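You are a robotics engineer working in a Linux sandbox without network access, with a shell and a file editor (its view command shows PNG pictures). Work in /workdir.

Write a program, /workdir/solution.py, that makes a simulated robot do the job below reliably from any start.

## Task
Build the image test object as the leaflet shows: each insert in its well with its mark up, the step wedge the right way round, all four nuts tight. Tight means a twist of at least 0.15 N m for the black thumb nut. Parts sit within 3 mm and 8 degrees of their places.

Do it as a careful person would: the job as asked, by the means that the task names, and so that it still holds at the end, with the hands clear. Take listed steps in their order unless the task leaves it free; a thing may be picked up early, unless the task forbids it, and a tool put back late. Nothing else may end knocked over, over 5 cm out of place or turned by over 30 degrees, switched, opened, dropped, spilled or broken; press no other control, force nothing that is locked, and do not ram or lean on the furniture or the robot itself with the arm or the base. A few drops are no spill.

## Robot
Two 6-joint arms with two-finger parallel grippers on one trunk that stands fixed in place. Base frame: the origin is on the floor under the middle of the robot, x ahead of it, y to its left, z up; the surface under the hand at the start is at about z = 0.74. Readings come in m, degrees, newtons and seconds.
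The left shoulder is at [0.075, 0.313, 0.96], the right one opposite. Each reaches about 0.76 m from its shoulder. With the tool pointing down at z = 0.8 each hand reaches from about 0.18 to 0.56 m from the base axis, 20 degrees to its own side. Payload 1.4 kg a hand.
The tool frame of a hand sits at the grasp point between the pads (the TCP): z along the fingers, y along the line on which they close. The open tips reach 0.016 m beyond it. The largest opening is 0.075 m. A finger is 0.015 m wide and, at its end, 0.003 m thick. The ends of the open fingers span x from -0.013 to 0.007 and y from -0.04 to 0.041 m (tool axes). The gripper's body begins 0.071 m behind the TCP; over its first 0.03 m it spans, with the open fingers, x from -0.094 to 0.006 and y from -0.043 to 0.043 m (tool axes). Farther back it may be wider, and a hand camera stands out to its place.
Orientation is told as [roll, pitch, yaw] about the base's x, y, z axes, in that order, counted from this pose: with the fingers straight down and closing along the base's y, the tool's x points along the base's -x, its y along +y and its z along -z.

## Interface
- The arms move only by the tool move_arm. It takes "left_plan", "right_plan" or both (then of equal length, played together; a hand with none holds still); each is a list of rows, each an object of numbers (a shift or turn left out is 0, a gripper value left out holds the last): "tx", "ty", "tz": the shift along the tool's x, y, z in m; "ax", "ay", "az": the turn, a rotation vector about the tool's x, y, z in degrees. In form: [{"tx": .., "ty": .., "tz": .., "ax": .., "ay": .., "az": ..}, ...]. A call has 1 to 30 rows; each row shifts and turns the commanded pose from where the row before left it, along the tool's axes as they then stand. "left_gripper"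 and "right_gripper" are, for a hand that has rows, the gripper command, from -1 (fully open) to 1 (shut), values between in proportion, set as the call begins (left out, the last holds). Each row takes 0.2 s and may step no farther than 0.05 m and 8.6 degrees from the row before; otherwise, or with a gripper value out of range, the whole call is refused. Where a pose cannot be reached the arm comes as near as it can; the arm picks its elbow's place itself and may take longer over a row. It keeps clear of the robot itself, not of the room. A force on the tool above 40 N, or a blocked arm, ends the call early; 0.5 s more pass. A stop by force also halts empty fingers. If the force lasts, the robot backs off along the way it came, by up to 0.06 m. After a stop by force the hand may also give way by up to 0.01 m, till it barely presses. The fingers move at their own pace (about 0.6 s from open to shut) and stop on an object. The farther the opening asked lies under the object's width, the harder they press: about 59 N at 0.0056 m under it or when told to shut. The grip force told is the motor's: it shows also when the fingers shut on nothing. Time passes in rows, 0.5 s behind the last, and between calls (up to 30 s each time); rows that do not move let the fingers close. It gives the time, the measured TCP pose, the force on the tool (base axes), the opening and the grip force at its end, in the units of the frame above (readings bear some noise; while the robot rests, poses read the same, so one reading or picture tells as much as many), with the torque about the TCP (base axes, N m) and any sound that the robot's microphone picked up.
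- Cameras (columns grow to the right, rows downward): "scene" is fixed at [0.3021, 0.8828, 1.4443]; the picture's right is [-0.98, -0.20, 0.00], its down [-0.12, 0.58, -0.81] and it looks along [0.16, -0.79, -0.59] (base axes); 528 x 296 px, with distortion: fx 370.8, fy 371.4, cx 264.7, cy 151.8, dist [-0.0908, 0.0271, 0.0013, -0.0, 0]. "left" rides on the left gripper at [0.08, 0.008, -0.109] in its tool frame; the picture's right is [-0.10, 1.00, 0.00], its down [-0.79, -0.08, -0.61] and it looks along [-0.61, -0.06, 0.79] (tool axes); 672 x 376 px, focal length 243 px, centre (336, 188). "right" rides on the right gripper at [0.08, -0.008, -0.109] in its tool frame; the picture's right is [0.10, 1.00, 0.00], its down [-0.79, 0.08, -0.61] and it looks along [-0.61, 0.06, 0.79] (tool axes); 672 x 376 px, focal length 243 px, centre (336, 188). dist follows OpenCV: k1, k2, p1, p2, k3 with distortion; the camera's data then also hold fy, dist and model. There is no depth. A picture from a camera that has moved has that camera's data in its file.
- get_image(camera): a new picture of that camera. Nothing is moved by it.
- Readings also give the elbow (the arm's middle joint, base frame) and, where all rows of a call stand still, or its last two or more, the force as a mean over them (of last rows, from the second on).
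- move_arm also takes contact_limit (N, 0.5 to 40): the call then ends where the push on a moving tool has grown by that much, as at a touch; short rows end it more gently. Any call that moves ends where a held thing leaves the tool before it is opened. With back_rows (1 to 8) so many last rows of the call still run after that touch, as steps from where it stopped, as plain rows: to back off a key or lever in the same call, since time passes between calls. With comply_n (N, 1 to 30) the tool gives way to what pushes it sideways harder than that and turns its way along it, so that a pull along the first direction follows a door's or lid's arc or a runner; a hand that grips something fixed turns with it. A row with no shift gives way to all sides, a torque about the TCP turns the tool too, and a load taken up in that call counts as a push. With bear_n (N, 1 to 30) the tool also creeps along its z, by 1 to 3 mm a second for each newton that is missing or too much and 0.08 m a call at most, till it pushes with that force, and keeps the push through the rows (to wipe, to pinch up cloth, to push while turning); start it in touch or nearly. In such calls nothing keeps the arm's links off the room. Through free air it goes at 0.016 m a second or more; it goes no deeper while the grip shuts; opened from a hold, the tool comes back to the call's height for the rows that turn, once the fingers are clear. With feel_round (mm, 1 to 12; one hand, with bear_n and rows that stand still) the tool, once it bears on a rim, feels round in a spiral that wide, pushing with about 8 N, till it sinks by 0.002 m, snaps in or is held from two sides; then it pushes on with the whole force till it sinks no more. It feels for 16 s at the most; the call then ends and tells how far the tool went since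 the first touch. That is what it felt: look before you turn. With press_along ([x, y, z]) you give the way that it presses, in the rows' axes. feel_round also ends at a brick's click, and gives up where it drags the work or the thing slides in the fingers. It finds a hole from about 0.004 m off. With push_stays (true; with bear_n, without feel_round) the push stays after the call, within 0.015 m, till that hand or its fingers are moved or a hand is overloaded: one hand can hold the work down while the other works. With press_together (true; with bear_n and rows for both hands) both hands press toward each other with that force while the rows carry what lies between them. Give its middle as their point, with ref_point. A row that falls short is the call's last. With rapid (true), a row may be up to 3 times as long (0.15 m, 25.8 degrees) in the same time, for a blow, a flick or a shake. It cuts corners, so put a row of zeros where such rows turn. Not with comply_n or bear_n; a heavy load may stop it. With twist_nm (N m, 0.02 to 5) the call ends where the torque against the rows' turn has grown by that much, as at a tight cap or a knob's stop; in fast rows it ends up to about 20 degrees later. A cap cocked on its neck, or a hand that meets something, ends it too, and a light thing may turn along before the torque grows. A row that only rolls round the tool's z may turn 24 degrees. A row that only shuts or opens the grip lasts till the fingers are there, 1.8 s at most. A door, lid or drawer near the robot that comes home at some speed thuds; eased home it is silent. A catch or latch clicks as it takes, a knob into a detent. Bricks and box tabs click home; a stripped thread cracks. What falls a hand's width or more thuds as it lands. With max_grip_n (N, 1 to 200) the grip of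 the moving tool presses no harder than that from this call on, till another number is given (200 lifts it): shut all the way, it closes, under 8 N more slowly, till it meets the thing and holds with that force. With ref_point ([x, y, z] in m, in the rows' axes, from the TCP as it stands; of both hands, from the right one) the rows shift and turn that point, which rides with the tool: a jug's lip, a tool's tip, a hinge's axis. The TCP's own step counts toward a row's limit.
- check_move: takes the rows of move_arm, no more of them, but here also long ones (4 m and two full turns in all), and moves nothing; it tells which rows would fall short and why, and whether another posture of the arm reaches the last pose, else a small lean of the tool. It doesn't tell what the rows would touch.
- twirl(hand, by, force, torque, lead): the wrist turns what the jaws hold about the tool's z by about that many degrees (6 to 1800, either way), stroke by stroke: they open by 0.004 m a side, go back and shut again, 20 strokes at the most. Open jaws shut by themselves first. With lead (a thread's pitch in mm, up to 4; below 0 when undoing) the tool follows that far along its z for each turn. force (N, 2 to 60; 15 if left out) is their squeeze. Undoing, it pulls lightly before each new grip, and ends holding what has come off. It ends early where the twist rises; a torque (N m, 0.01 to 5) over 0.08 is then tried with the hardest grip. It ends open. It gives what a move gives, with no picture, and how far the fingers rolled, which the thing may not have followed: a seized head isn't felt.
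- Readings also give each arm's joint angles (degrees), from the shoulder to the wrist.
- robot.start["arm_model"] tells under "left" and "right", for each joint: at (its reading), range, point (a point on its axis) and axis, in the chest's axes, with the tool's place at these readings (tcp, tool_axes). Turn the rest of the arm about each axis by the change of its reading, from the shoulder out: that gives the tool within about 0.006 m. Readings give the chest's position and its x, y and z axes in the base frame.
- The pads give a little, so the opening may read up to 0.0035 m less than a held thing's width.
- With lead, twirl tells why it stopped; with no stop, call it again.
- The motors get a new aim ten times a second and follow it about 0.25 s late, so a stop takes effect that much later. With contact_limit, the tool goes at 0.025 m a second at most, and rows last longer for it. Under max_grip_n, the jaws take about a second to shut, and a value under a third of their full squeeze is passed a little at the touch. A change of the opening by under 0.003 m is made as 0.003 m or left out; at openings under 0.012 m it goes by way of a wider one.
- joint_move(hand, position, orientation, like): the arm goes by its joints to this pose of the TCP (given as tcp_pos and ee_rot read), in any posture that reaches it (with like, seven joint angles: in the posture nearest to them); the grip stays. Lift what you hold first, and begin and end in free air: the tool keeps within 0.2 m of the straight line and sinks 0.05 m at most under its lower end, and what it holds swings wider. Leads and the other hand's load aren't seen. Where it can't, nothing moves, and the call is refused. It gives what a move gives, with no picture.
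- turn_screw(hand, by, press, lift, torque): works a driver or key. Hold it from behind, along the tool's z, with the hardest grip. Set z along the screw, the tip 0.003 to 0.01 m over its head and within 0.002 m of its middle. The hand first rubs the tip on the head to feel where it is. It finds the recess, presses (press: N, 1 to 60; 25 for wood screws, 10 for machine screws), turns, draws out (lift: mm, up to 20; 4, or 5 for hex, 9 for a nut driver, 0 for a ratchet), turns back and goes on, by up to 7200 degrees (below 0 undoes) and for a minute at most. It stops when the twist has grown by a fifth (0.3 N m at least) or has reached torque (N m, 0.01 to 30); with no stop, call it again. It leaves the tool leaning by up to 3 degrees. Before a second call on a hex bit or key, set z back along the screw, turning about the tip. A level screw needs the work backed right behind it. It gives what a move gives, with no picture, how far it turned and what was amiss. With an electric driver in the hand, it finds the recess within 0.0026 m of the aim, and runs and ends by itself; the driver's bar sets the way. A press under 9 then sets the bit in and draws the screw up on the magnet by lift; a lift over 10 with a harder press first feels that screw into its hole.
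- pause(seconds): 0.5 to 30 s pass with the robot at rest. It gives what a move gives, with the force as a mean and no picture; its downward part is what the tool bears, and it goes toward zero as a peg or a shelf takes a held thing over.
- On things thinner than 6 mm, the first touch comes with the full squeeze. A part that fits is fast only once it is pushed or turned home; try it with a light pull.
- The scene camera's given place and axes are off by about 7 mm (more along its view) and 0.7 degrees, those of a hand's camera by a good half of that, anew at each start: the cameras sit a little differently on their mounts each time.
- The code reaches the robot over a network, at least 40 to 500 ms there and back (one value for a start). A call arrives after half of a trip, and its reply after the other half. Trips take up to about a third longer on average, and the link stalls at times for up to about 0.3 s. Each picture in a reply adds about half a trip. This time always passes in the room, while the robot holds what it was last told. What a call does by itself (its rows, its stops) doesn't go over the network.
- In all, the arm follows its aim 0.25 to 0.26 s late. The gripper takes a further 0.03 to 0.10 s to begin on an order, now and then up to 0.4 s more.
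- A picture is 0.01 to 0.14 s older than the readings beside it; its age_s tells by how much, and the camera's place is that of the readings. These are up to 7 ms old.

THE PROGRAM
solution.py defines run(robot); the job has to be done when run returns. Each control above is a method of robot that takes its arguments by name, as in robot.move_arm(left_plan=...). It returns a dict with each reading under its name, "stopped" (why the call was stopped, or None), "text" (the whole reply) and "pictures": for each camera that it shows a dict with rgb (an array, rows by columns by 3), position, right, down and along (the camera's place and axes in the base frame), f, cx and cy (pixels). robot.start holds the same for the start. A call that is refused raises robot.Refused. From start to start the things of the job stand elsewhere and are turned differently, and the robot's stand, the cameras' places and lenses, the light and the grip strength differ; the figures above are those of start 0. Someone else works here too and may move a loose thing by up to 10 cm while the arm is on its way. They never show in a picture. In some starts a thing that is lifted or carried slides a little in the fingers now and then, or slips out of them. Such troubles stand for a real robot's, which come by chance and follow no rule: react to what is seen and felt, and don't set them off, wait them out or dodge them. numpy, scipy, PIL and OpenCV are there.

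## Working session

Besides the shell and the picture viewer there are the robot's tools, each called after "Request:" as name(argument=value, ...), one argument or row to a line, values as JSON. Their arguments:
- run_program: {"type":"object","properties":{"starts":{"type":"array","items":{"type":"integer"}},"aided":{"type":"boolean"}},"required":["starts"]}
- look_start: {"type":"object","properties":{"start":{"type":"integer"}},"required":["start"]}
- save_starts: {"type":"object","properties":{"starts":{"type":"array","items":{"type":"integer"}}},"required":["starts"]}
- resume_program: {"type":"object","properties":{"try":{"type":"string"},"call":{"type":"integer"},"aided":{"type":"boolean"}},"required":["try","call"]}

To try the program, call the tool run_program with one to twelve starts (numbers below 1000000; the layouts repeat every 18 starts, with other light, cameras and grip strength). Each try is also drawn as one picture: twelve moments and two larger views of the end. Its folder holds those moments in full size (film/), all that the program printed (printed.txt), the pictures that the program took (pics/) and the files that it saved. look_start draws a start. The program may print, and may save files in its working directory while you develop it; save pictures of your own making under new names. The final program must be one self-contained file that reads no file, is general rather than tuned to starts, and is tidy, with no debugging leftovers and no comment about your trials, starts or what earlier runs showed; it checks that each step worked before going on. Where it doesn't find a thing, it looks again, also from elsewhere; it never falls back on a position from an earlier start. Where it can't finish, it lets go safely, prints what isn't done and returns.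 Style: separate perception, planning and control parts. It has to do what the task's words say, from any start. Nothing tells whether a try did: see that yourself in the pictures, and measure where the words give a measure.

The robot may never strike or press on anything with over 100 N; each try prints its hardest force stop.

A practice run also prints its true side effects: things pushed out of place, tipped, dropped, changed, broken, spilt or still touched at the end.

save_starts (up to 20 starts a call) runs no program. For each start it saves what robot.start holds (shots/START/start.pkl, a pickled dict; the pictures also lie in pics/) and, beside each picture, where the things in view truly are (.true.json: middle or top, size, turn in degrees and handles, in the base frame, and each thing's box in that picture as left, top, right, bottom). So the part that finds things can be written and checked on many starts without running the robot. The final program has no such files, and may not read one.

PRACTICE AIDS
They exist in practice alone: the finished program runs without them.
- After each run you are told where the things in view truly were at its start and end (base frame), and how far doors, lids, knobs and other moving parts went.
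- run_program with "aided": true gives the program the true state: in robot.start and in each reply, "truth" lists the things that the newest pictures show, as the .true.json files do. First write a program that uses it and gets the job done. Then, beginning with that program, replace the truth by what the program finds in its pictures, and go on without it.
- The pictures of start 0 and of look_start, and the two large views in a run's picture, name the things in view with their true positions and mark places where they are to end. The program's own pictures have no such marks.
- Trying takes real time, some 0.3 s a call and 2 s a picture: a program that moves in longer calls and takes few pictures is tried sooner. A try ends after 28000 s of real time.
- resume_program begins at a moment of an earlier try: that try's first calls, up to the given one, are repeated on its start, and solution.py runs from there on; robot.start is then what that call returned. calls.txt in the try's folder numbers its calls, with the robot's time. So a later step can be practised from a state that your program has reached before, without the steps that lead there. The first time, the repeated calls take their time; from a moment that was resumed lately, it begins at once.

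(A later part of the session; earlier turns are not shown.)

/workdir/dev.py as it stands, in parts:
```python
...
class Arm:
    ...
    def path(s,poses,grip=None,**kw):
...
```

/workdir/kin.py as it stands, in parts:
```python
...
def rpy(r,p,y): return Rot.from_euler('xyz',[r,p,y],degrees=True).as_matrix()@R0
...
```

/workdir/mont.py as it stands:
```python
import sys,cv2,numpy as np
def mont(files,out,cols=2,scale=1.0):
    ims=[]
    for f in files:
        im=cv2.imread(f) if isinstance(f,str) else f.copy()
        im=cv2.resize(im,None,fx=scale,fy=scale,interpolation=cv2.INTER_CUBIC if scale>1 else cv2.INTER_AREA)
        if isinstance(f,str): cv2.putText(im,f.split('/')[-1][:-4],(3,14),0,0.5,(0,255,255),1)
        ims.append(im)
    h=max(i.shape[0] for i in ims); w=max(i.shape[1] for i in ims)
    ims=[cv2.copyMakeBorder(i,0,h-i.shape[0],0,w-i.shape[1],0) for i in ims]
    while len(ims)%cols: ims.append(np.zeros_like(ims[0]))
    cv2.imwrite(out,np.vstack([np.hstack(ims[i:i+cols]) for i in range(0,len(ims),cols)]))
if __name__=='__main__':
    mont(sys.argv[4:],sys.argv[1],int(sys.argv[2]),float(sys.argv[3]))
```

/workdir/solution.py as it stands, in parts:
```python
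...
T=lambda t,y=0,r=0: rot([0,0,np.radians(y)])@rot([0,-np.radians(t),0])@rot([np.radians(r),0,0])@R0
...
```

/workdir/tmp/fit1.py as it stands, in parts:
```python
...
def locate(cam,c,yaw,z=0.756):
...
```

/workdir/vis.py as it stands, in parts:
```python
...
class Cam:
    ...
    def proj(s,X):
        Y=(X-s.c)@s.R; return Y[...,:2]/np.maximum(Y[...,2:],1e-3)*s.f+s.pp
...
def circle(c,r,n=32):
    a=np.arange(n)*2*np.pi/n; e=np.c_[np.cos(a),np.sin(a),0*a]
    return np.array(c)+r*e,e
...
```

```bash
cd /workdir
cat > tmp/tips.py <<'EOF'
import sys; sys.path.insert(0,'/workdir')
import pickle
from vis import *
from mont import mont
np.set_printoptions(precision=1,suppress=True,linewidth=200,floatmode='fixed',sign=' ')
ims=[]
for i in range(18):
    d=pickle.load(open(f'shots/{i}/start.pkl','rb'))
    for h in ('left','right'):
        cam=Cam(d['pictures'][h]); p,R=np.array(d[h+'_tcp_pos']),rpy(*d[h+'_ee_rot'])
        if i<6: print(i,h,R.T@(cam.c-p)*1e3,(R.T@cam.R)[:,2]*100,cam.f)
        if i<6:
            im=cv2.resize(d['pictures'][h]['rgb'][135:235,240:440,::-1],None,fx=2.6,fy=2.6,interpolation=cv2.INTER_CUBIC); im=np.clip(255*(im/255)**0.6,0,255).astype('u1')
            for x in (0.007,-0.007):
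              for y in (-.0375,.0375):
                for z in (0.016,0):
                    u=(cam.proj(p+R@[x,y,z])-[240,135]+.5)*2.6; cv2.circle(im,tuple(u.astype(int)),2,(0,0,255) if x>0 else (255,0,0),-1)
            ims.append(im)
mont(ims,'tmp/m.png',3)
EOF
python3 tmp/tips.py
```

```text
0 left [  81.1    7.6 -108.9] [-61.0  -5.9  79.0] 243.3
0 right [  79.6  -10.0 -110.2] [-61.0   6.1  79.0] 243.3
1 left [  80.8    7.4 -108.7] [-60.8  -5.9  79.2] 243.3
1 right [  79.9   -9.8 -110.2] [-60.9   6.0  79.1] 243.3
2 left [  81.0    7.7 -108.7] [-60.9  -6.1  79.1] 243.3
2 right [  79.8   -9.9 -110.5] [-60.9   5.9  79.1] 243.3
3 left [  80.8    7.7 -108.7] [-60.9  -5.8  79.1] 243.3
3 right [  79.8   -9.9 -110.5] [-60.9   6.0  79.1] 243.3
4 left [  81.2    7.4 -108.7] [-61.1  -5.9  79.0] 243.3
4 right [  80.0  -10.2 -110.5] [-61.1   6.1  79.0] 243.3
5 left [  80.8    7.3 -108.4] [-60.9  -6.0  79.1] 243.3
5 right [  81.1  -10.0 -109.4] [-60.9   5.9  79.1] 243.3
```

View /workdir/tmp/m.png

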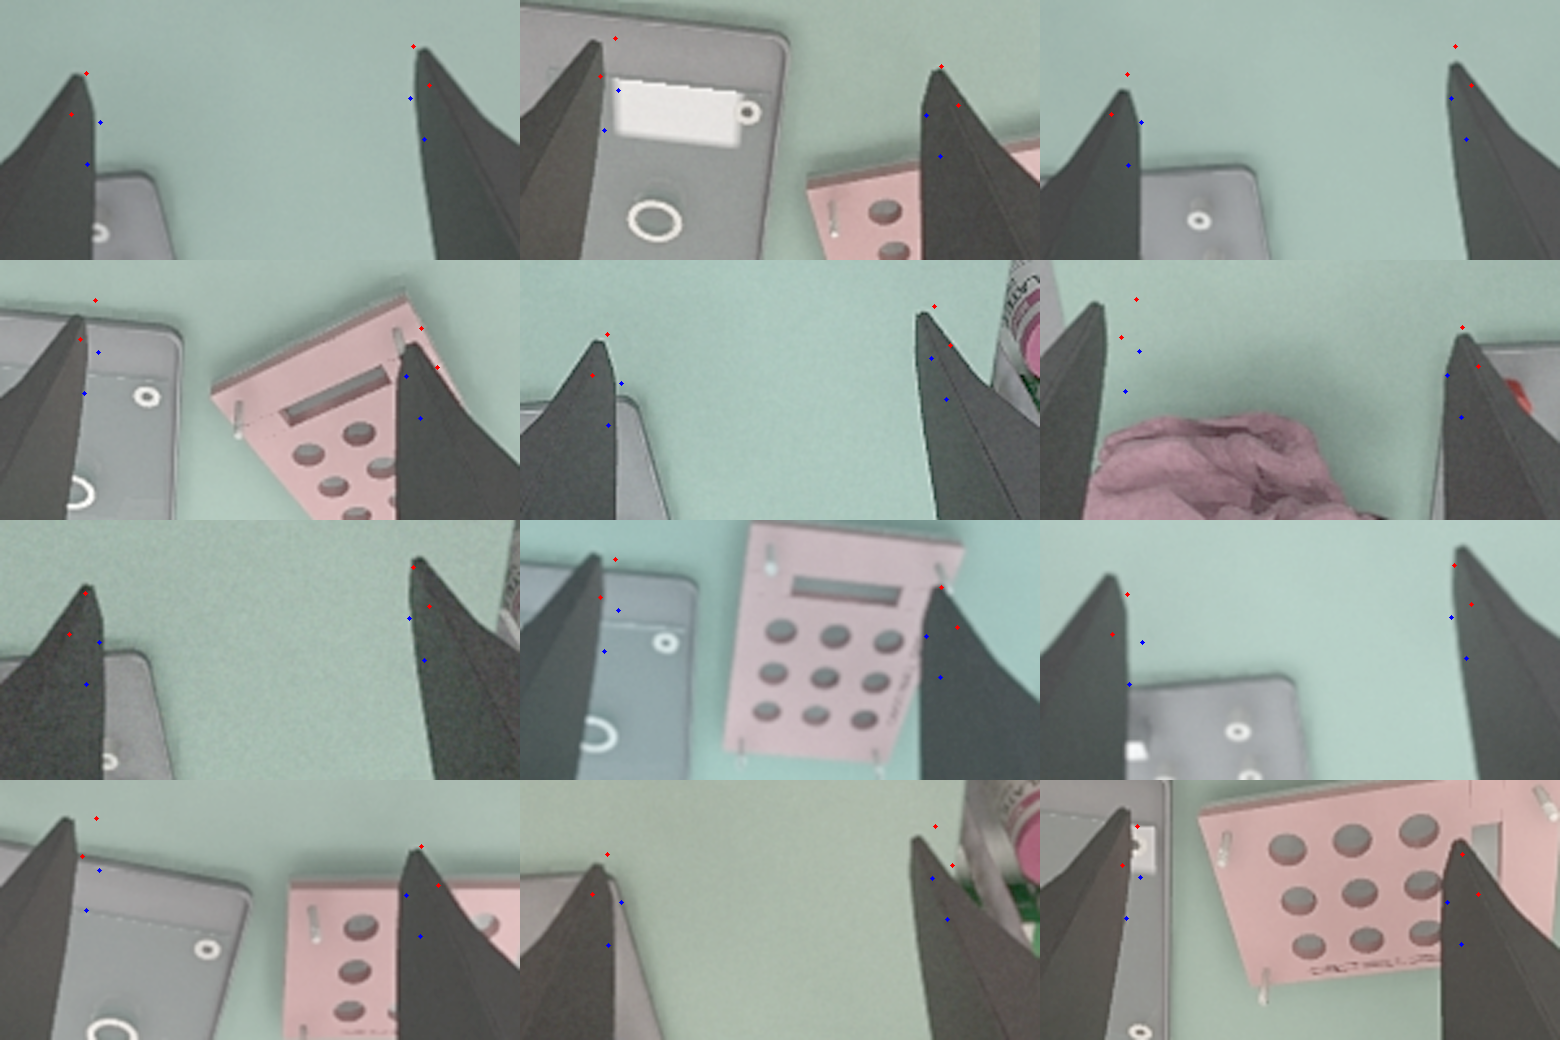

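```bash
cd /workdir; mkdir -p src; cat > src/a_geom.py <<'EOF'
import math

import cv2
import numpy as np
from scipy.optimize import least_squares

# ----------------------------------------------------------------------------
# Geometry and kinematics (metres, degrees, 4x4 poses)
# ----------------------------------------------------------------------------

UP = np.array([0.0, 0.0, 1.0])
TOOL_DOWN = np.diag([-1.0, 1.0, -1.0])
JOINTS = [0, 1, 3, 4, 5, 6]


def turn(vector):
    """Rotation matrix of a rotation vector in degrees."""
    return cv2.Rodrigues(np.radians(np.asarray(vector, float)))[0]


def turn_of(matrix):
    """Rotation vector, in degrees, of a rotation matrix."""
    skew = 0.5 * np.array([matrix[2, 1] - matrix[1, 2], matrix[0, 2] - matrix[2, 0],
                           matrix[1, 0] - matrix[0, 1]])
    sine, cosine = np.linalg.norm(skew), 0.5 * (np.trace(matrix) - 1)
    if cosine < -0.9:
        return np.degrees(cv2.Rodrigues(np.ascontiguousarray(matrix))[0].ravel())
    return np.degrees(skew * (math.atan2(sine, cosine) / sine if sine > 1e-9 else 1.0))


def pose(position=(0, 0, 0), rotation=None):
    out = np.eye(4)
    out[:3, 3] = position
    if rotation is not None:
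        out[:3, :3] = rotation
    return out


def flat_pose(x, y, z, yaw):
    return pose((x, y, z), turn((0, 0, yaw)))


def tool_pose(position, yaw=0.0, tilt=0.0):
    """Fingers down, camera looking along yaw, finger tips swung forward by tilt."""
    return pose(position, turn((0, 0, yaw)) @ turn((0, -tilt, 0)) @ TOOL_DOWN)


def inverse(frame):
    return pose(-frame[:3, :3].T @ frame[:3, 3], frame[:3, :3].T)


def apply(frame, points):
    return np.asarray(points, float) @ frame[:3, :3].T + frame[:3, 3]


def shifted(frame, shift):
    return pose(frame[:3, 3] + shift, frame[:3, :3])


def nudged(frame, step):
    """The frame shifted by step[:3] and turned about its own origin by step[3:]."""
    return pose(frame[:3, 3] + step[:3], turn(step[3:6]) @ frame[:3, :3])


def difference(goal, frame):
    """The step that nudges frame onto goal."""
    return np.r_[goal[:3, 3] - frame[:3, 3], turn_of(goal[:3, :3] @ frame[:3, :3].T)]


def yaw_of(frame):
    return math.degrees(math.atan2(frame[1, 0], frame[0, 0]))


def bearing(vector):
    return math.degrees(math.atan2(vector[1], vector[0]))


def heading(yaw):
    return np.array([math.cos(math.radians(yaw)), math.sin(math.radians(yaw)), 0.0])


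def wrap(angle, period=360.0):
    return (angle + period / 2) % period - period / 2


def unit(vector):
    return vector / np.maximum(np.linalg.norm(vector, axis=-1, keepdims=True), 1e-12)


def orthonormal(matrix):
    left, _, right = np.linalg.svd(matrix)
    return left @ right


class Chain:
    """The arm as its motors read it."""

    def __init__(self, start, hand):
        model = start["arm_model"][hand]
        chest = pose(start["chest position"], orthonormal(np.array(start["chest axes"]).T))
        self.zero = np.array(model["at"])[JOINTS]
        self.limits = np.array(model["range"])[JOINTS]
        self.points = apply(chest, np.array(model["point"])[JOINTS])
        self.axes = unit(np.array(model["axis"])[JOINTS]) @ chest[:3, :3].T
        self.tool = chest @ pose(model["tcp"], orthonormal(np.array(model["tool_axes"]).T))
        self.twists = np.zeros((6, 4, 4))
        for twist, axis, point in zip(self.twists, self.axes, self.points):
            twist[:3, :3] = np.cross(np.eye(3), axis)
            twist[:3, 3] = np.cross(point, axis)
        self.twists2 = self.twists @ self.twists

    def links(self, joints):
        angles = np.radians(joints - self.zero)[:, None, None]
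        frames = np.eye(4) + np.sin(angles) * self.twists + (1 - np.cos(angles)) * self.twists2
        for i in range(1, 6):
            frames[i] = frames[i - 1] @ frames[i]
        return frames

    def forward(self, joints):
        return self.links(joints)[5] @ self.tool

    def jacobian(self, joints):
        """Tool pose and its shift (m) and turn (degrees) for a degree of each joint."""
        frames = self.links(joints)
        tool = frames[5] @ self.tool
        axes = np.einsum("ijk,ik->ij", frames[:, :3, :3], self.axes)
        points = np.einsum("ijk,ik->ij", frames[:, :3, :3], self.points) + frames[:, :3, 3]
        return tool, np.vstack([np.radians(np.cross(axes, tool[:3, 3] - points).T), axes.T])

    def solve(self, goal, seed):
        """Joint angles for a tool pose, near the seed; None where there are none."""
        weights = np.array([200.0, 200, 200, 1, 1, 1])
        joints = np.array(seed, float)
        for _ in range(40):
            tool, jacobian = self.jacobian(joints)
            error = difference(goal, tool) * weights
            if np.abs(error).max() < 1e-3:
                return joints
            jacobian = jacobian * weights[:, None]
            step = np.linalg.solve(jacobian.T @ jacobian + 1e-4 * np.eye(6), jacobian.T @ error)
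            joints += step * min(1.0, 20 / np.abs(step).max())
            joints[2] = max(joints[2], 15.0)
        return None
EOF
cat > core0.py <<'EOF'
# quick experimental core
import sys,pickle; sys.path[:0]=['/workdir','/workdir/src','/workdir/tmp']
from a_geom import *
import vis, fit1
np.set_printoptions(precision=2,suppress=True,linewidth=200)
TOP=0.756
class Arm:
    def __init__(s,robot,h):
        s.r=robot; s.h=h; s.C=Chain(robot.start,h); s.read(robot.start); s.cmd=s.reading.copy(); s.qc=s.q.copy()
        pic=robot.start['pictures'][h]
        s.mount0=inverse(s.reading)@pose(pic['position'],orthonormal(np.array([pic['right'],pic['down'],pic['along']]).T))
        s.mount=s.mount0.copy(); s.dq=np.zeros(6); s.obs=[]; s.base=s.C.points[0]; s.log=[]; s.side=1 if h=='left' else -1
    def read(s,d):
        s.d=d; h=s.h; r,p,y=d[h+'_ee_rot']
        s.reading=pose(d[h+'_tcp_pos'],turn((0,0,y))@turn((0,p,0))@turn((r,0,0))@TOOL_DOWN)
        q=np.array(d[h+'_joint angles'])[JOINTS]; T,J=s.C.jacobian(q); w=np.array([1e3]*3+[1]*3)
        A=np.vstack([J*w[:,None],np.eye(6)]); s.q=q+np.linalg.lstsq(A,np.r_[difference(s.reading,T)*w,np.zeros(6)],rcond=None)[0]
        s.w=d[h+'_grip_width']; s.F=np.array(d[h+'_contact_force']); return d
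    def true(s,q=None): return s.C.forward((s.q if q is None else q)+s.dq)
    def az(s,p): return bearing(np.array(p)[:2]-s.base[:2])
    def ik(s,T,seed=None):
        if seed is None:
            az=s.az(T[:3,3]); seed=np.array([-s.side*az,45,65,60,90,s.side*wrap(bearing(-T[:3,0])-az)*1.0])
        q=s.C.solve(T,seed+s.dq)
        if q is None: return None
        q=q-s.dq
        if (q<s.C.limits[:,0]+1).any() or (q>s.C.limits[:,1]-1).any() or q[2]<18: return None
        return q
    def play(s,qs,grip=None,**kw):
        rows=[];cm=s.cmd
        for q in qs:
            T=s.C.forward(q); D=inverse(cm)@T; a=turn_of(D[:3,:3]); cm=T
            rows.append(dict(zip(('tx','ty','tz','ax','ay','az'),map(float,np.r_[D[:3,3],a]))))
        while rows:
            k={s.h+'_plan':rows[:30]}; rows=rows[30:]
            if grip is not None: k[s.h+'_gripper']=float(grip)
            s.read(s.r.move_arm(**k,**kw))
            if s.d['stopped'] or 'out of reach' in s.d['text']:
                print('STOP',s.d['stopped'],[l for l in s.d['text'].split('\n') if 'reach' in l]); s.cmd=s.reading.copy(); s.qc=s.q.copy(); return False
        s.cmd=cm; s.qc=np.array(qs[-1]); return True
    def jpath(s,q,q0=None,step=0.035,ang=7):
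        q0=s.qc if q0 is None else q0; n=max(1,int(np.abs(q-q0).max()/12))
        while True:
            qs=[q0+(q-q0)*(i+1)/n for i in range(n)]; Ts=[s.C.forward(x) for x in [q0]+qs]
            d=np.array([difference(a,b) for a,b in zip(Ts[1:],Ts)])
            if np.linalg.norm(d[:,:3],axis=1).max()<=step and np.linalg.norm(d[:,3:],axis=1).max()<=ang: return qs
            n+=1
    def lpath(s,T,q0=None,step=0.02,ang=6):
        q=s.qc if q0 is None else q0; T0=s.true(q); d=difference(T,T0)
        n=max(1,int(np.ceil(max(np.linalg.norm(d[:3])/step,np.linalg.norm(d[3:])/ang)))); qs=[]
        for i in range(n):
            q=s.ik(nudged(T0,d*(i+1)/n),q); assert q is not None,'unreachable'; qs.append(q)
        return qs
    def goq(s,q,**kw): return s.play(s.jpath(np.array(q,float)),**kw)
    def go(s,T,**kw):
        q=s.ik(T); assert q is not None,('unreachable',T[:3,3]); return s.goq(q,**kw)
    def line(s,T,step=0.02,ang=6,**kw): return s.play(s.lpath(T,step=step,ang=ang),**kw)
    def grip(s,w,**kw): return s.play([s.qc],grip=np.clip(1-2*w/0.075,-1,1),**kw)
    def look(s,tag=''):
        d=s.r.get_image(camera=s.h); pic=d['pictures'][s.h]; s.truth=d.get('truth'); cam=vis.Cam(pic); T=s.true()@s.mount; cam.c=T[:3,3]; cam.R=T[:3,:3]
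        s.log.append(dict(tag=tag,h=s.h,q=s.q,qc=s.qc,w=s.w,rgb=pic['rgb'],cam=T,tool=s.true(),truth=s.truth,d=s.d)); return cam
    def see_plate(s,P,coarse=True,tag='plate',keep=True):
        cam=s.look(tag); x,y,a,sc=P[0,3],P[1,3],yaw_of(P),1
        if coarse: v,a,x,y,sc=fit1.locate(cam,P[:3,3],yaw_of(P))
        Rz=turn((0,0,a)); cam.c=Rz.T@(cam.c-[x,y,TOP])/sc; cam.R=Rz.T@cam.R
        sel,e,n,rr=fit1.fit(cam,fit1.G); T=pose(cam.c,cam.R); good=(abs(rr)<0.5).sum()
        if good>120 and keep: s.obs.append((s.q,T,s.epoch))
        if good<=120: print('poor fit',good)
        s.log[-1]['pnp']=T; return T
    epoch=0
    def calibrate(s):
        eps=sorted({e for _,_,e in s.obs}); P0={}
        for q,T,e in s.obs: W=s.true(q)@s.mount@inverse(T); P0[e]=np.array([W[0,3],W[1,3],yaw_of(W)])
        def un(x): return x[:6],nudged(s.mount0,x[6:12]*np.array([1e-3]*3+[1]*3)),{e:flat_pose(P0[e][0]+x[12+3*i]*1e-3,P0[e][1]+x[13+3*i]*1e-3,TOP,P0[e][2]+x[14+3*i]) for i,e in enumerate(eps)}
        def res(x):
            dq,m,P=un(x); mi=inverse(m)
            return np.r_[np.concatenate([difference(P[e]@T@mi,s.C.forward(q+dq))*np.array([1e3]*3+[6]*3) for q,T,e in s.obs]),x[:6]/[.3,1,1,3,3,1],x[6:12]/[2.5,2.5,2.5,.5,.5,.5]]
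        r=least_squares(res,np.zeros(12+3*len(eps)),loss='soft_l1',f_scale=2); s.dq,s.mount,P=un(r.x); s.plate=P[eps[-1]]
        print(s.h,'cal',r.x[:12],'rms',r.fun[:-12].reshape(-1,6).std(0),'plate',s.plate[:3,3]*1e3,round(yaw_of(s.plate),2))
    def view_pose(s,c,yaw,tilt,h):
        T=tool_pose((0,0,0),yaw,tilt); look=T[:3,:3]@[-0.33,0,0.94]; cam=c-look*(h/-look[2])
        return shifted(T,cam-T[:3,:3]@s.mount[:3,3])
    def selfcal(s,P):
        az=s.az(P[:3,3])
        for dy,t,h in [(0,15,.2),(-50,15,.2),(-85,5,.19),(-30,25,.16),(30,5,.22),(85,5,.19),(50,20,.18),(0,28,.2)]:
            q=s.ik(s.view_pose(P[:3,3],az+dy,t,h))
            if q is None: continue
            s.goq(q); s.see_plate(P)
        s.calibrate()
    def park(s): s.goq([-20,15,90,70,90,0])
    def show(s,tag=''): print(tag,'t',s.d['clock'],'true',s.true()[:3,3]*1e3,'cmd-true',difference(s.true(s.qc),s.true())*np.array([1e3]*3+[1]*3),'F',s.F,'T',s.d[s.h+'_wrist_torque'],'w',s.w,s.d[s.h+'_gripper_force'],s.d['stopped'])
def truth(T,name): return [t for t in T if name in t['name']]
def plate_truth(T):
    t=truth(T,'pink')[0]; return flat_pose(*t['centre'][:2],TOP,t['yaw'])
def save(*arms): pickle.dump([l for a in arms for l in a.log],open('log.pkl','wb'))
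EOF
cat > solution.py <<'EOF'
import sys; sys.path.insert(0,'/workdir')
from core0 import *
def run(robot):
    L,R=Arm(robot,'left'),Arm(robot,'right')
    try:
        c=robot.check_move(left_plan=[{'tz':0.001}]); print(c)
        R.park(); P=plate_truth(robot.start['truth']); L.selfcal(P)
        # close looks at the left tray
        for p,y,t in [((0.50,0.29,0.83),0,10),((0.545,0.29,0.80),0,10),((0.61,0.29,0.80),0,25),((0.44,0.254,0.80),90,0),((0.44,0.254,0.80),-90,0),((0.46,0.3,0.79),0,0),((0.3,0.2,0.9),-90,0)]:
            L.go(tool_pose((p[0],p[1],0.86),y,t)); L.line(tool_pose(p,y,t)); L.look('tray'); L.line(tool_pose((p[0],p[1],0.86),y,t))
        L.park(); R.selfcal(P)
        for p,y,t in [((0.54,-0.176,0.82),15,12),((0.5,-0.28,0.8),0,5),((0.25,-0.24,0.8),0,0)]:
            R.go(tool_pose((p[0],p[1],0.87),y,t)); R.line(tool_pose(p,y,t)); R.look('tray'); R.line(tool_pose((p[0],p[1],0.87),y,t))
        R.go(tool_pose((0.35,-0.08,1.02),75,70))
        for y,g in [(0,0.075),(0,0.02),(-45,0.02),(-100,0.03),(80,0.03)]:
            L.go(tool_pose((0.36,0.1,0.85),y,0)); L.grip(g); R.look('grip'); R.log[-1]['other']=L.true()
        # drag by a stud
        R.park(); L.grip(0.04); P=L.plate
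        studs=apply(P,[[sx*.085,sy*.053,0] for sx in(1,-1) for sy in(1,-1)]); st=studs[np.argmin(np.linalg.norm(studs[:,:2]-L.base[:2],axis=1))]
        yaw=L.az(st)-30; T=tool_pose(st+[0,0,0.026],yaw,8)
        L.go(shifted(T,[0,0,.06])); L.look('stud'); L.line(T,step=0.01); L.show(); L.grip(0); L.show(); L.look('stud')
        T2=shifted(T,[-0.12,0,0]); L.line(T2,step=0.01); L.show('drag'); L.look('stud'); print(truth(L.truth,'pink'))
        c=np.array(P[:3,3])+[-0.12,0,0]
        for k in range(1,5):
            G=flat_pose(*c,15*k)@flat_pose(*-c,0); L.line(G@T2,step=0.008,ang=4); L.show('rot'); L.look('stud'); print(truth(L.truth,'pink'))
        L.grip(0.04); L.line(shifted(L.true(),[0,0,0.08])); L.look('end')
    finally: save(L,R)
EOF
```

```text
(no output)
```

Request:
run_program(
  starts=[3],
  aided=true,
)

```text
start 3: the program ran to its end; ended at 153 s after 109 calls; force stops 0; side effects: none; picture: runs/006_start3/film.png
truly, at the start (base frame, m): pink insert plate middle [0.456, -0.005, 0.766], turned 179.0 degrees; blue fibre insert middle [0.545, 0.29, 0.758], turned -90.0 degrees; yellow speck insert middle [0.649, 0.356, 0.758], turned -90.0 degrees; green mass insert middle [0.597, 0.224, 0.758], turned -90.0 degrees; green mass insert middle [0.649, 0.29, 0.758], turned -90.0 degrees; blue fibre insert middle [0.597, 0.356, 0.758], turned -90.0 degrees; yellow speck insert middle [0.545, 0.224, 0.758], turned -90.0 degrees; yellow speck insert middle [0.597, 0.29, 0.758], turned -90.0 degrees; green mass insert middle [0.545, 0.356, 0.758], turned -90.0 degrees; blue fibre insert middle [0.649, 0.224, 0.758], turned -90.0 degrees; step wedge middle [0.441, 0.254, 0.758], turned 0.0 degrees; clear cover plate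 middle [0.545, -0.176, 0.753], turned 0.0 degrees; red contrast plug middle [0.253, -0.242, 0.751], turned 144.0 degrees; white spacer middle [0.493, 0.356, 0.753], turned -90.0 degrees; white spacer middle [0.493, 0.29, 0.753], turned -90.0 degrees; white spacer middle [0.493, 0.224, 0.753], turned -90.0 degrees
truly, at the end (base frame, m): pink insert plate middle [0.286, 0.051, 0.766], turned -89.0 degrees; blue fibre insert middle [0.545, 0.29, 0.758], turned -90.0 degrees; yellow speck insert middle [0.649, 0.356, 0.758], turned -90.0 degrees; green mass insert middle [0.597, 0.224, 0.758], turned -90.0 degrees; green mass insert middle [0.649, 0.29, 0.758], turned -90.0 degrees; blue fibre insert middle [0.597, 0.356, 0.758], turned -90.0 degrees; yellow speck insert middle [0.545, 0.224, 0.758], turned -90.0 degrees; yellow speck insert middle [0.597, 0.29, 0.758], turned -90.0 degrees; green mass insert middle [0.545, 0.356, 0.758], turned -90.0 degrees; blue fibre insert middle [0.649, 0.224, 0.758], turned -90.0 degrees; step wedge middle [0.441, 0.254, 0.758], turned 0.0 degrees; clear cover plate middle [0.545, -0.176, 0.753], turned 0.0 degrees; red contrast plug middle [0.253, -0.242, 0.751], turned 144.0 degrees; white spacer middle [0.493, 0.356, 0.753], turned -90.0 degrees; white spacer middle [0.493, 0.29, 0.753], turned -90.0 degrees; white spacer middle [0.493, 0.224, 0.753], turned -90.0 degrees
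re': [0.493, 0.356, 0.753], 'size': [0.016, 0.016, 0.018], 'yaw': -90.0, 'tilt': 0, 'foot_top_z': [0.744, 0.762]}, {'name': 'white spacer', 'centre': [0.493, 0.29, 0.753], 'size': [0.016, 0.016, 0.018], 'yaw': -90.0, 'tilt': 0, 'foot_top_z': [0.744, 0.762]}, {'name': 'white spacer', 'centre': [0.493, 0.224, 0.753], 'size': [0.016, 0.016, 0.018], 'yaw': -90.0, 'tilt': 0, 'foot_top_z': [0.744, 0.762]}], 'pictures': {}}
left cal [-0.   -0.12  0.93  1.83  2.19  0.55  0.53 -0.79 -1.97  0.13  0.17 -0.06] rms [0.54 0.76 0.63 0.37 0.84 1.09] plate [449.13   0.14 756.  ] 179.0
right cal [-0.    0.22  0.43 -1.47 -0.31 -0.71 -1.43  2.5   2.65  0.21 -0.19 -0.38] rms [0.54 0.73 0.58 0.33 0.44 1.  ] plate [459.27  -2.68 756.  ] 179.26
 t 139.5 true [368.24  53.1  787.7 ] cmd-true [-3.18  1.51 -5.7   0.27  0.5  -0.58] F [1.5 0.1 1.8] T [0.04, 0.03, -0.01] w 0.0396 0.0 None
 t 140.5 true [364.47  53.13 785.76] cmd-true [ 0.6   1.48 -3.76  0.42 -0.23 -0.49] F [0.7 0.8 3.4] T [0.03, -0.06, 0.01] w 0.0051 57.8 None
drag t 143.7 true [267.25  41.85 786.89] cmd-true [-22.18  12.76  -4.89   2.78   3.74  -0.7 ] F [ 7.1 -1.6  3.5] T [-0.05, 0.43, -0.03] w 0.0054 58.1 None
[{'name': 'pink insert plate', 'centre': [0.38, 0.048, 0.77], 'size': [0.2, 0.135, 0.051], 'yaw': -145.0, 'tilt': 2, 'foot_top_z': [0.74, 0.799]}]
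rot t 145.2 true [243.2   27.74 786.86] cmd-true [-9.37  3.26 -4.86  1.46  1.42 -0.22] F [3.7 2.5 1.7] T [-0.18, 0.41, -0.11] w 0.0054 58.1 None
[{'name': 'pink insert plate', 'centre': [0.348, 0.061, 0.766], 'size': [0.2, 0.135, 0.051], 'yaw': -129.0, 'tilt': 0, 'foot_top_z': [0.74, 0.792]}]
rot t 146.8 true [231.93  11.25 787.26] cmd-true [-2.83 -5.97 -5.26 -0.26  0.13  0.43] F [1.7 3.4 2.5] T [-0.27, 0.3, -0.14] w 0.0054 58.2 None
[{'name': 'pink insert plate', 'centre': [0.327, 0.063, 0.766], 'size': [0.2, 0.135, 0.051], 'yaw': -117.0, 'tilt': 0, 'foot_top_z': [0.74, 0.791]}]
rot t 148.4 true [225.76  -8.44 787.5 ] cmd-true [  5.41 -12.35  -5.5   -1.85  -2.03   0.68] F [-0.8  7.   3.9] T [-0.31, 0.22, -0.03] w 0.0054 57.8 None
[{'name': 'pink insert plate', 'centre': [0.306, 0.061, 0.766], 'size': [0.2, 0.135, 0.051], 'yaw': -104.0, 'tilt': 0, 'foot_top_z': [0.74, 0.793]}]
rot t 150.1 true [228.4  -35.52 787.18] cmd-true [11.52 -9.91 -5.18 -1.27 -3.47  0.99] F [-2.8  5.2  2. ] T [-0.43, 0.13, -0.03] w 0.0054 57.9 None
[{'name': 'pink insert plate', 'centre': [0.286, 0.051, 0.766], 'size': [0.2, 0.135, 0.051], 'yaw': -89.0, 'tilt': 0, 'foot_top_z': [0.74, 0.792]}]
```

```bash
cd /workdir; head -c 300 runs/006_start3/printed.txt; echo; python3 -c "
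import pickle,cv2
from mont import mont
log=pickle.load(open('runs/006_start3/log.pkl','rb'))
T=[l['rgb'][:260,100:572,::-1] for l in log if l['tag']=='tray']
mont([T[i] for i in [1,2,3,5,7,8]],'tmp/m.png',2,1.68)
import numpy as np
G=[(255*(l['rgb'][:,:,::-1]/255)**0.6).astype('u1')[::-1,::-1] for l in log if l['tag']=='grip']
mont(G+[T[6]],'tmp/m2.png',2,1.15)
"
```

```text
{'stopped': None, 'text': 'every row is in reach', 'every row is in reach': '', 'truth': [{'name': 'pink insert plate', 'centre': [0.456, -0.005, 0.766], 'size': [0.2, 0.135, 0.051], 'yaw': 179.0, 'tilt': 0, 'foot_top_z': [0.74, 0.791]}, {'name': 'blue fibre insert', 'centre': [0.545, 0.29, 0.758], 
```

View /workdir/tmp/m.png

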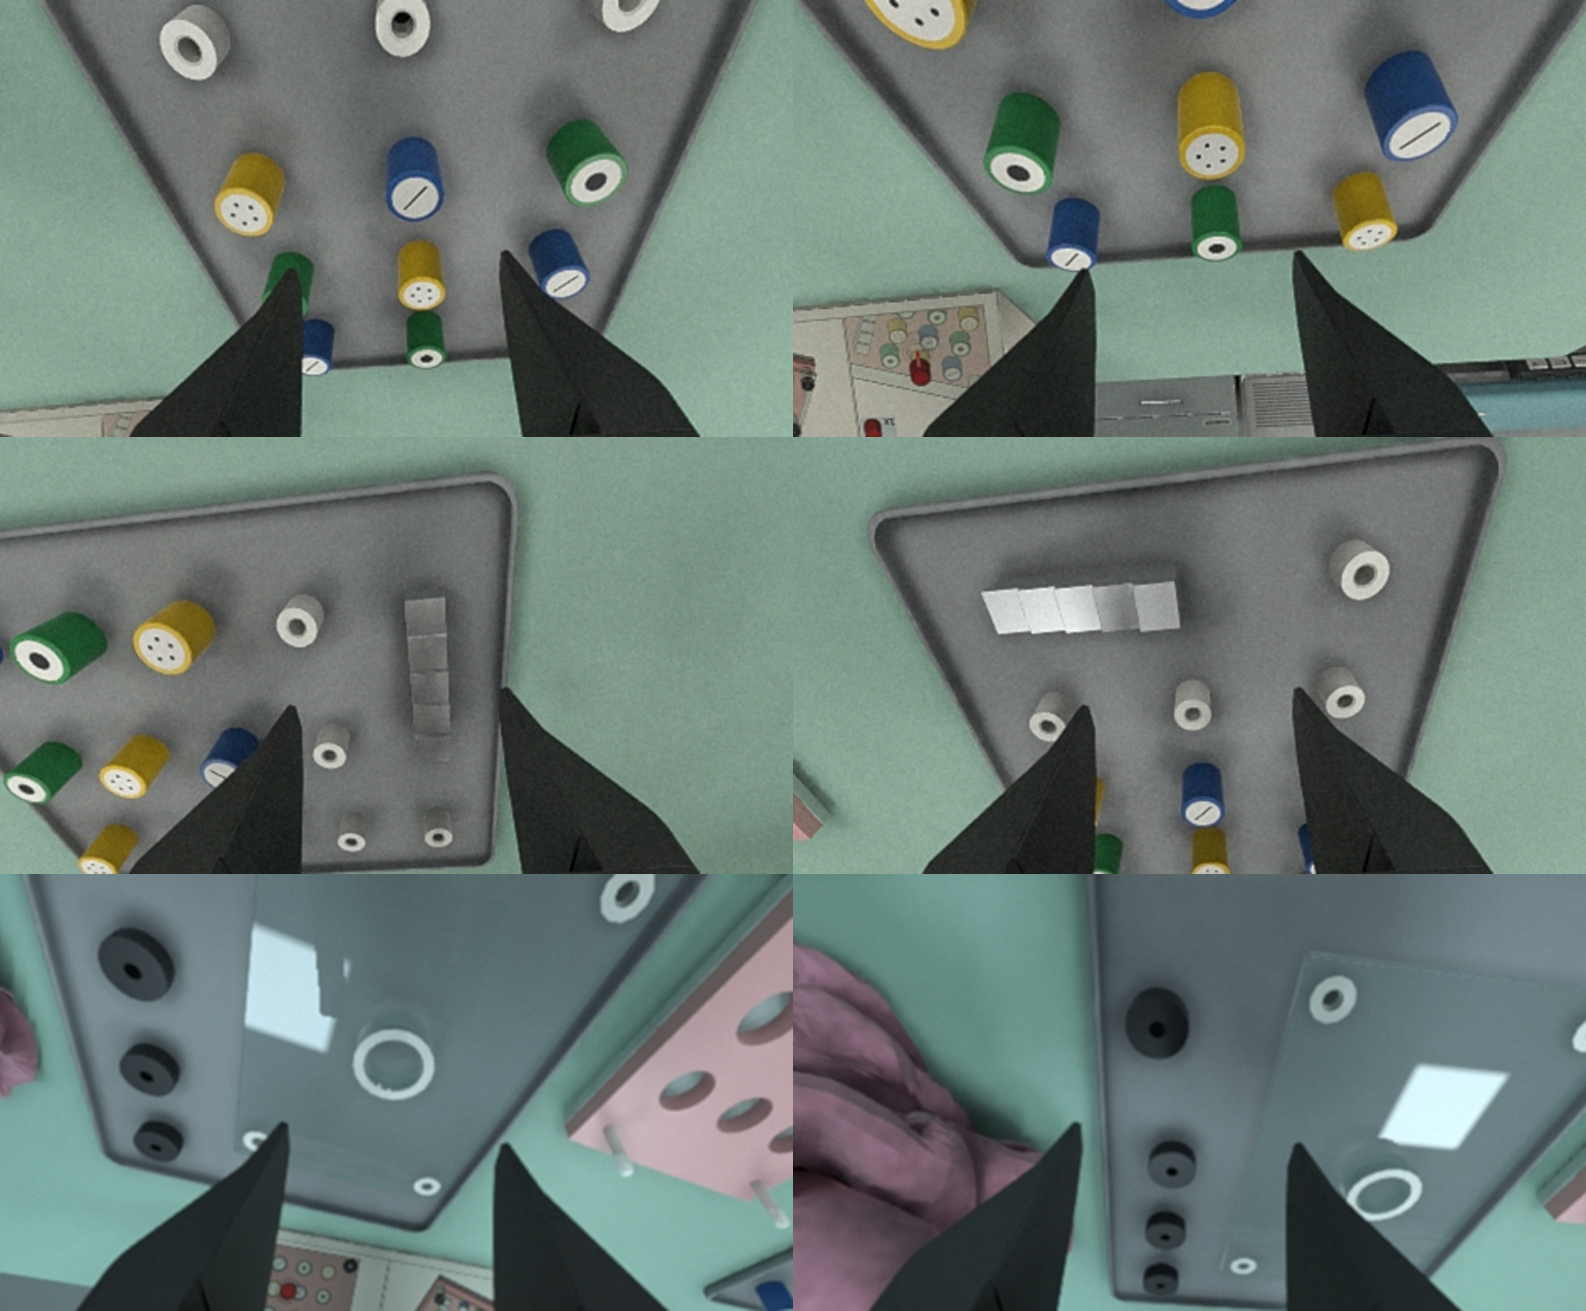

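View /workdir/tmp/m2.png

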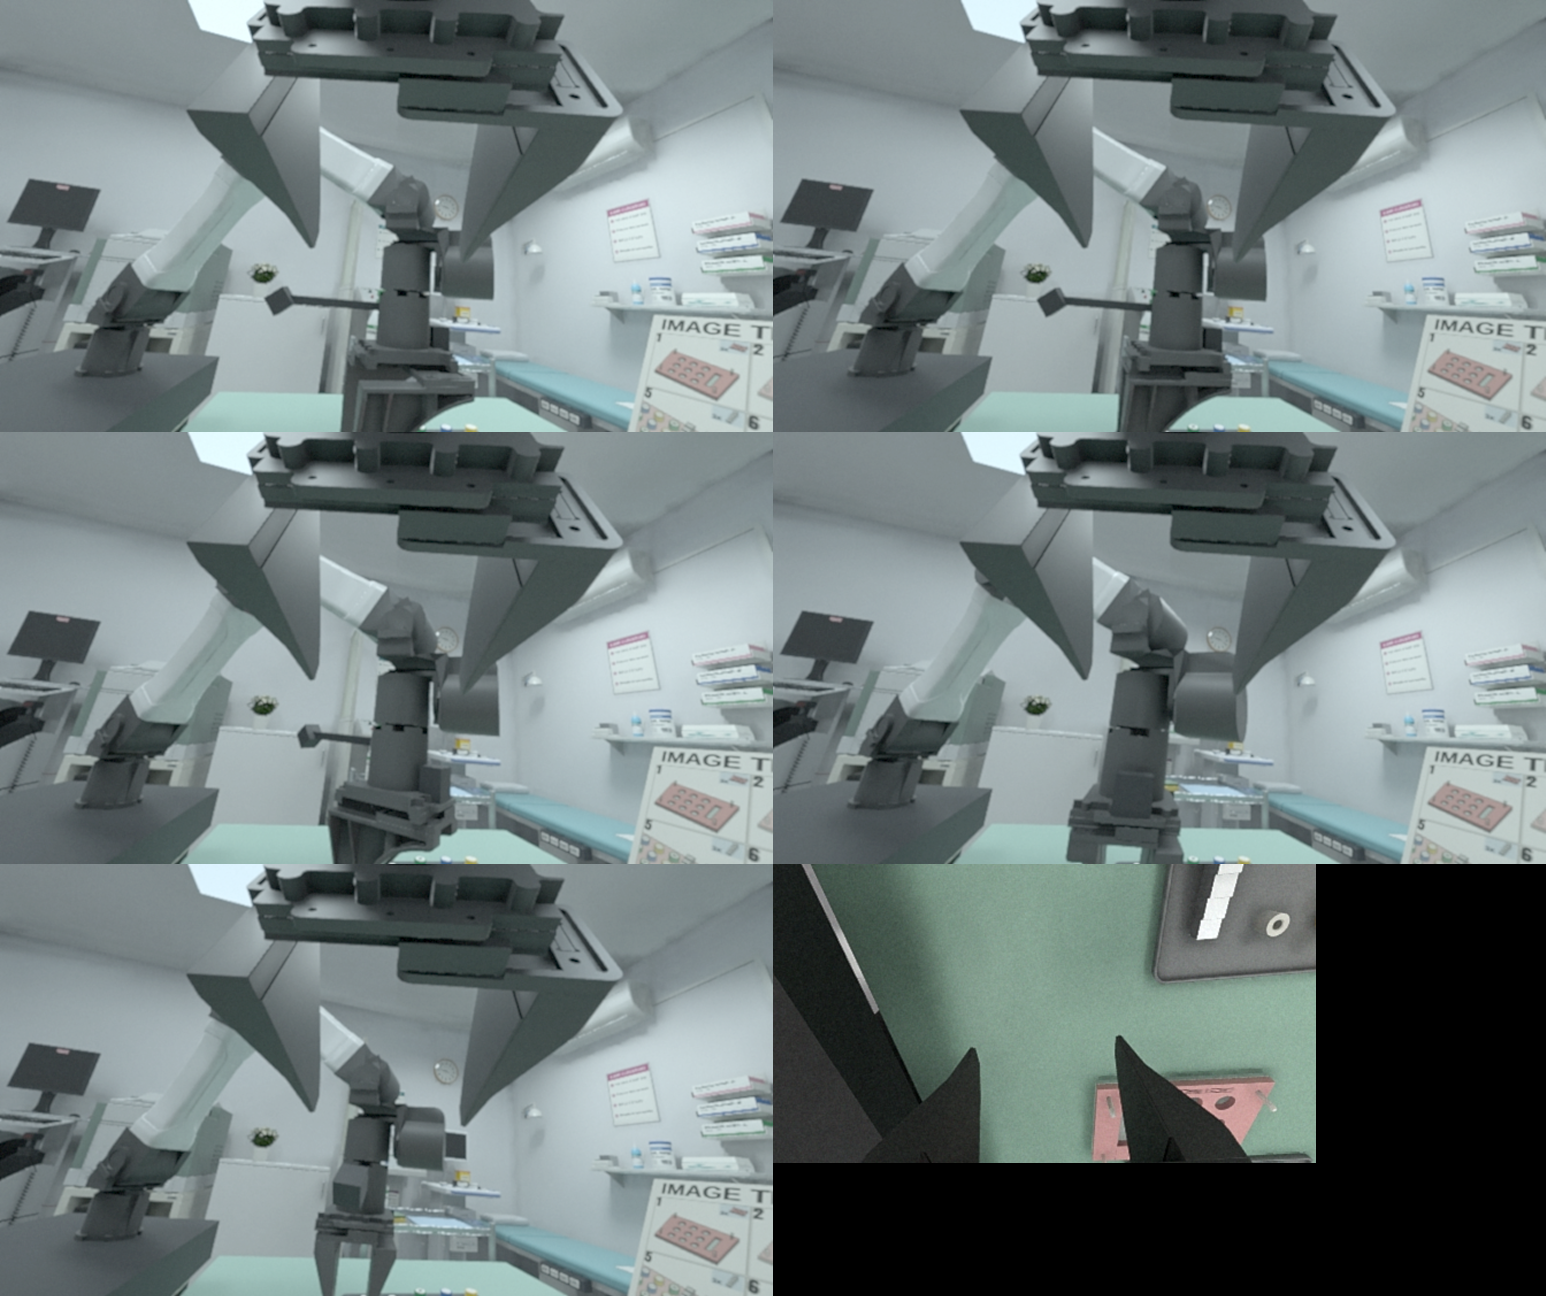

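```bash
cd /workdir
cat > tmp/ov.py <<'EOF'
import sys; sys.path[:0]=['/workdir','/workdir/src']
import pickle,cv2,numpy as np
from a_geom import *
from mont import mont
def proj(T,X): Y=apply(inverse(T),X); return Y[...,:2]/Y[...,2:]*243.3+[335.5,187.5]
def back(T,uv,z):
    r=np.c_[(np.atleast_2d(uv)-[335.5,187.5])/243.3,np.ones(len(np.atleast_2d(uv)))]@T[:3,:3].T; return T[:3,3]+r*((z-T[2,3])/r[:,2:])
def crop(rgb,c,hw,hh,sc,gamma=1):
    M=np.array([[sc,0,-(c[0]-hw)*sc],[0,sc,-(c[1]-hh)*sc]],float)
    im=cv2.warpAffine(np.ascontiguousarray(rgb[...,::-1]),M,(int(2*hw*sc),int(2*hh*sc)),flags=cv2.INTER_CUBIC)
    return (255*(im/255)**gamma).astype('u1'),M
def draw(im,M,uv,col=(0,0,255),closed=False,dots=False):
    p=(np.atleast_2d(uv)@M[:,:2].T+M[:,2])
    if dots:
        for x in p:
            if np.isfinite(x).all() and abs(x).max()<1e4: cv2.circle(im,tuple((x*16).astype(int)),16,col,-1,cv2.LINE_AA,4)
    else: cv2.polylines(im,[(p*16).astype('i4')],closed,col,1,cv2.LINE_AA,4)
def ring(c,r,n=48):
    a=np.arange(n)*2*np.pi/n; return np.array(c)+r*np.c_[np.cos(a),np.sin(a),0*a]
EOF
python3 -c "
import sys; sys.path.insert(0,'tmp')
from ov import *
log=pickle.load(open('runs/006_start3/log.pkl','rb'))
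T=[l for l in log if l['tag']=='tray']; ims=[]
for i in [3,4,5,6]:
    l=T[i]; c=proj(l['cam'],[0.441-0.006,0.254,0.765]); im,M=crop(l['rgb'],c,70,60,5.5); ims.append(im); print(c,l['cam'][:3,3])
mont(ims,'tmp/m.png',2)
"
```

```text
[346.7353597  147.70681738] [0.43250101 0.17269961 0.91502507]
[326.08459081 149.11234627] [0.44780388 0.33561462 0.91577042]
[259.68000631 118.90068092] [0.38113486 0.3062007  0.906857  ]
[499.25044585  26.28568959] [0.30619143 0.28138584 1.00762972]
```

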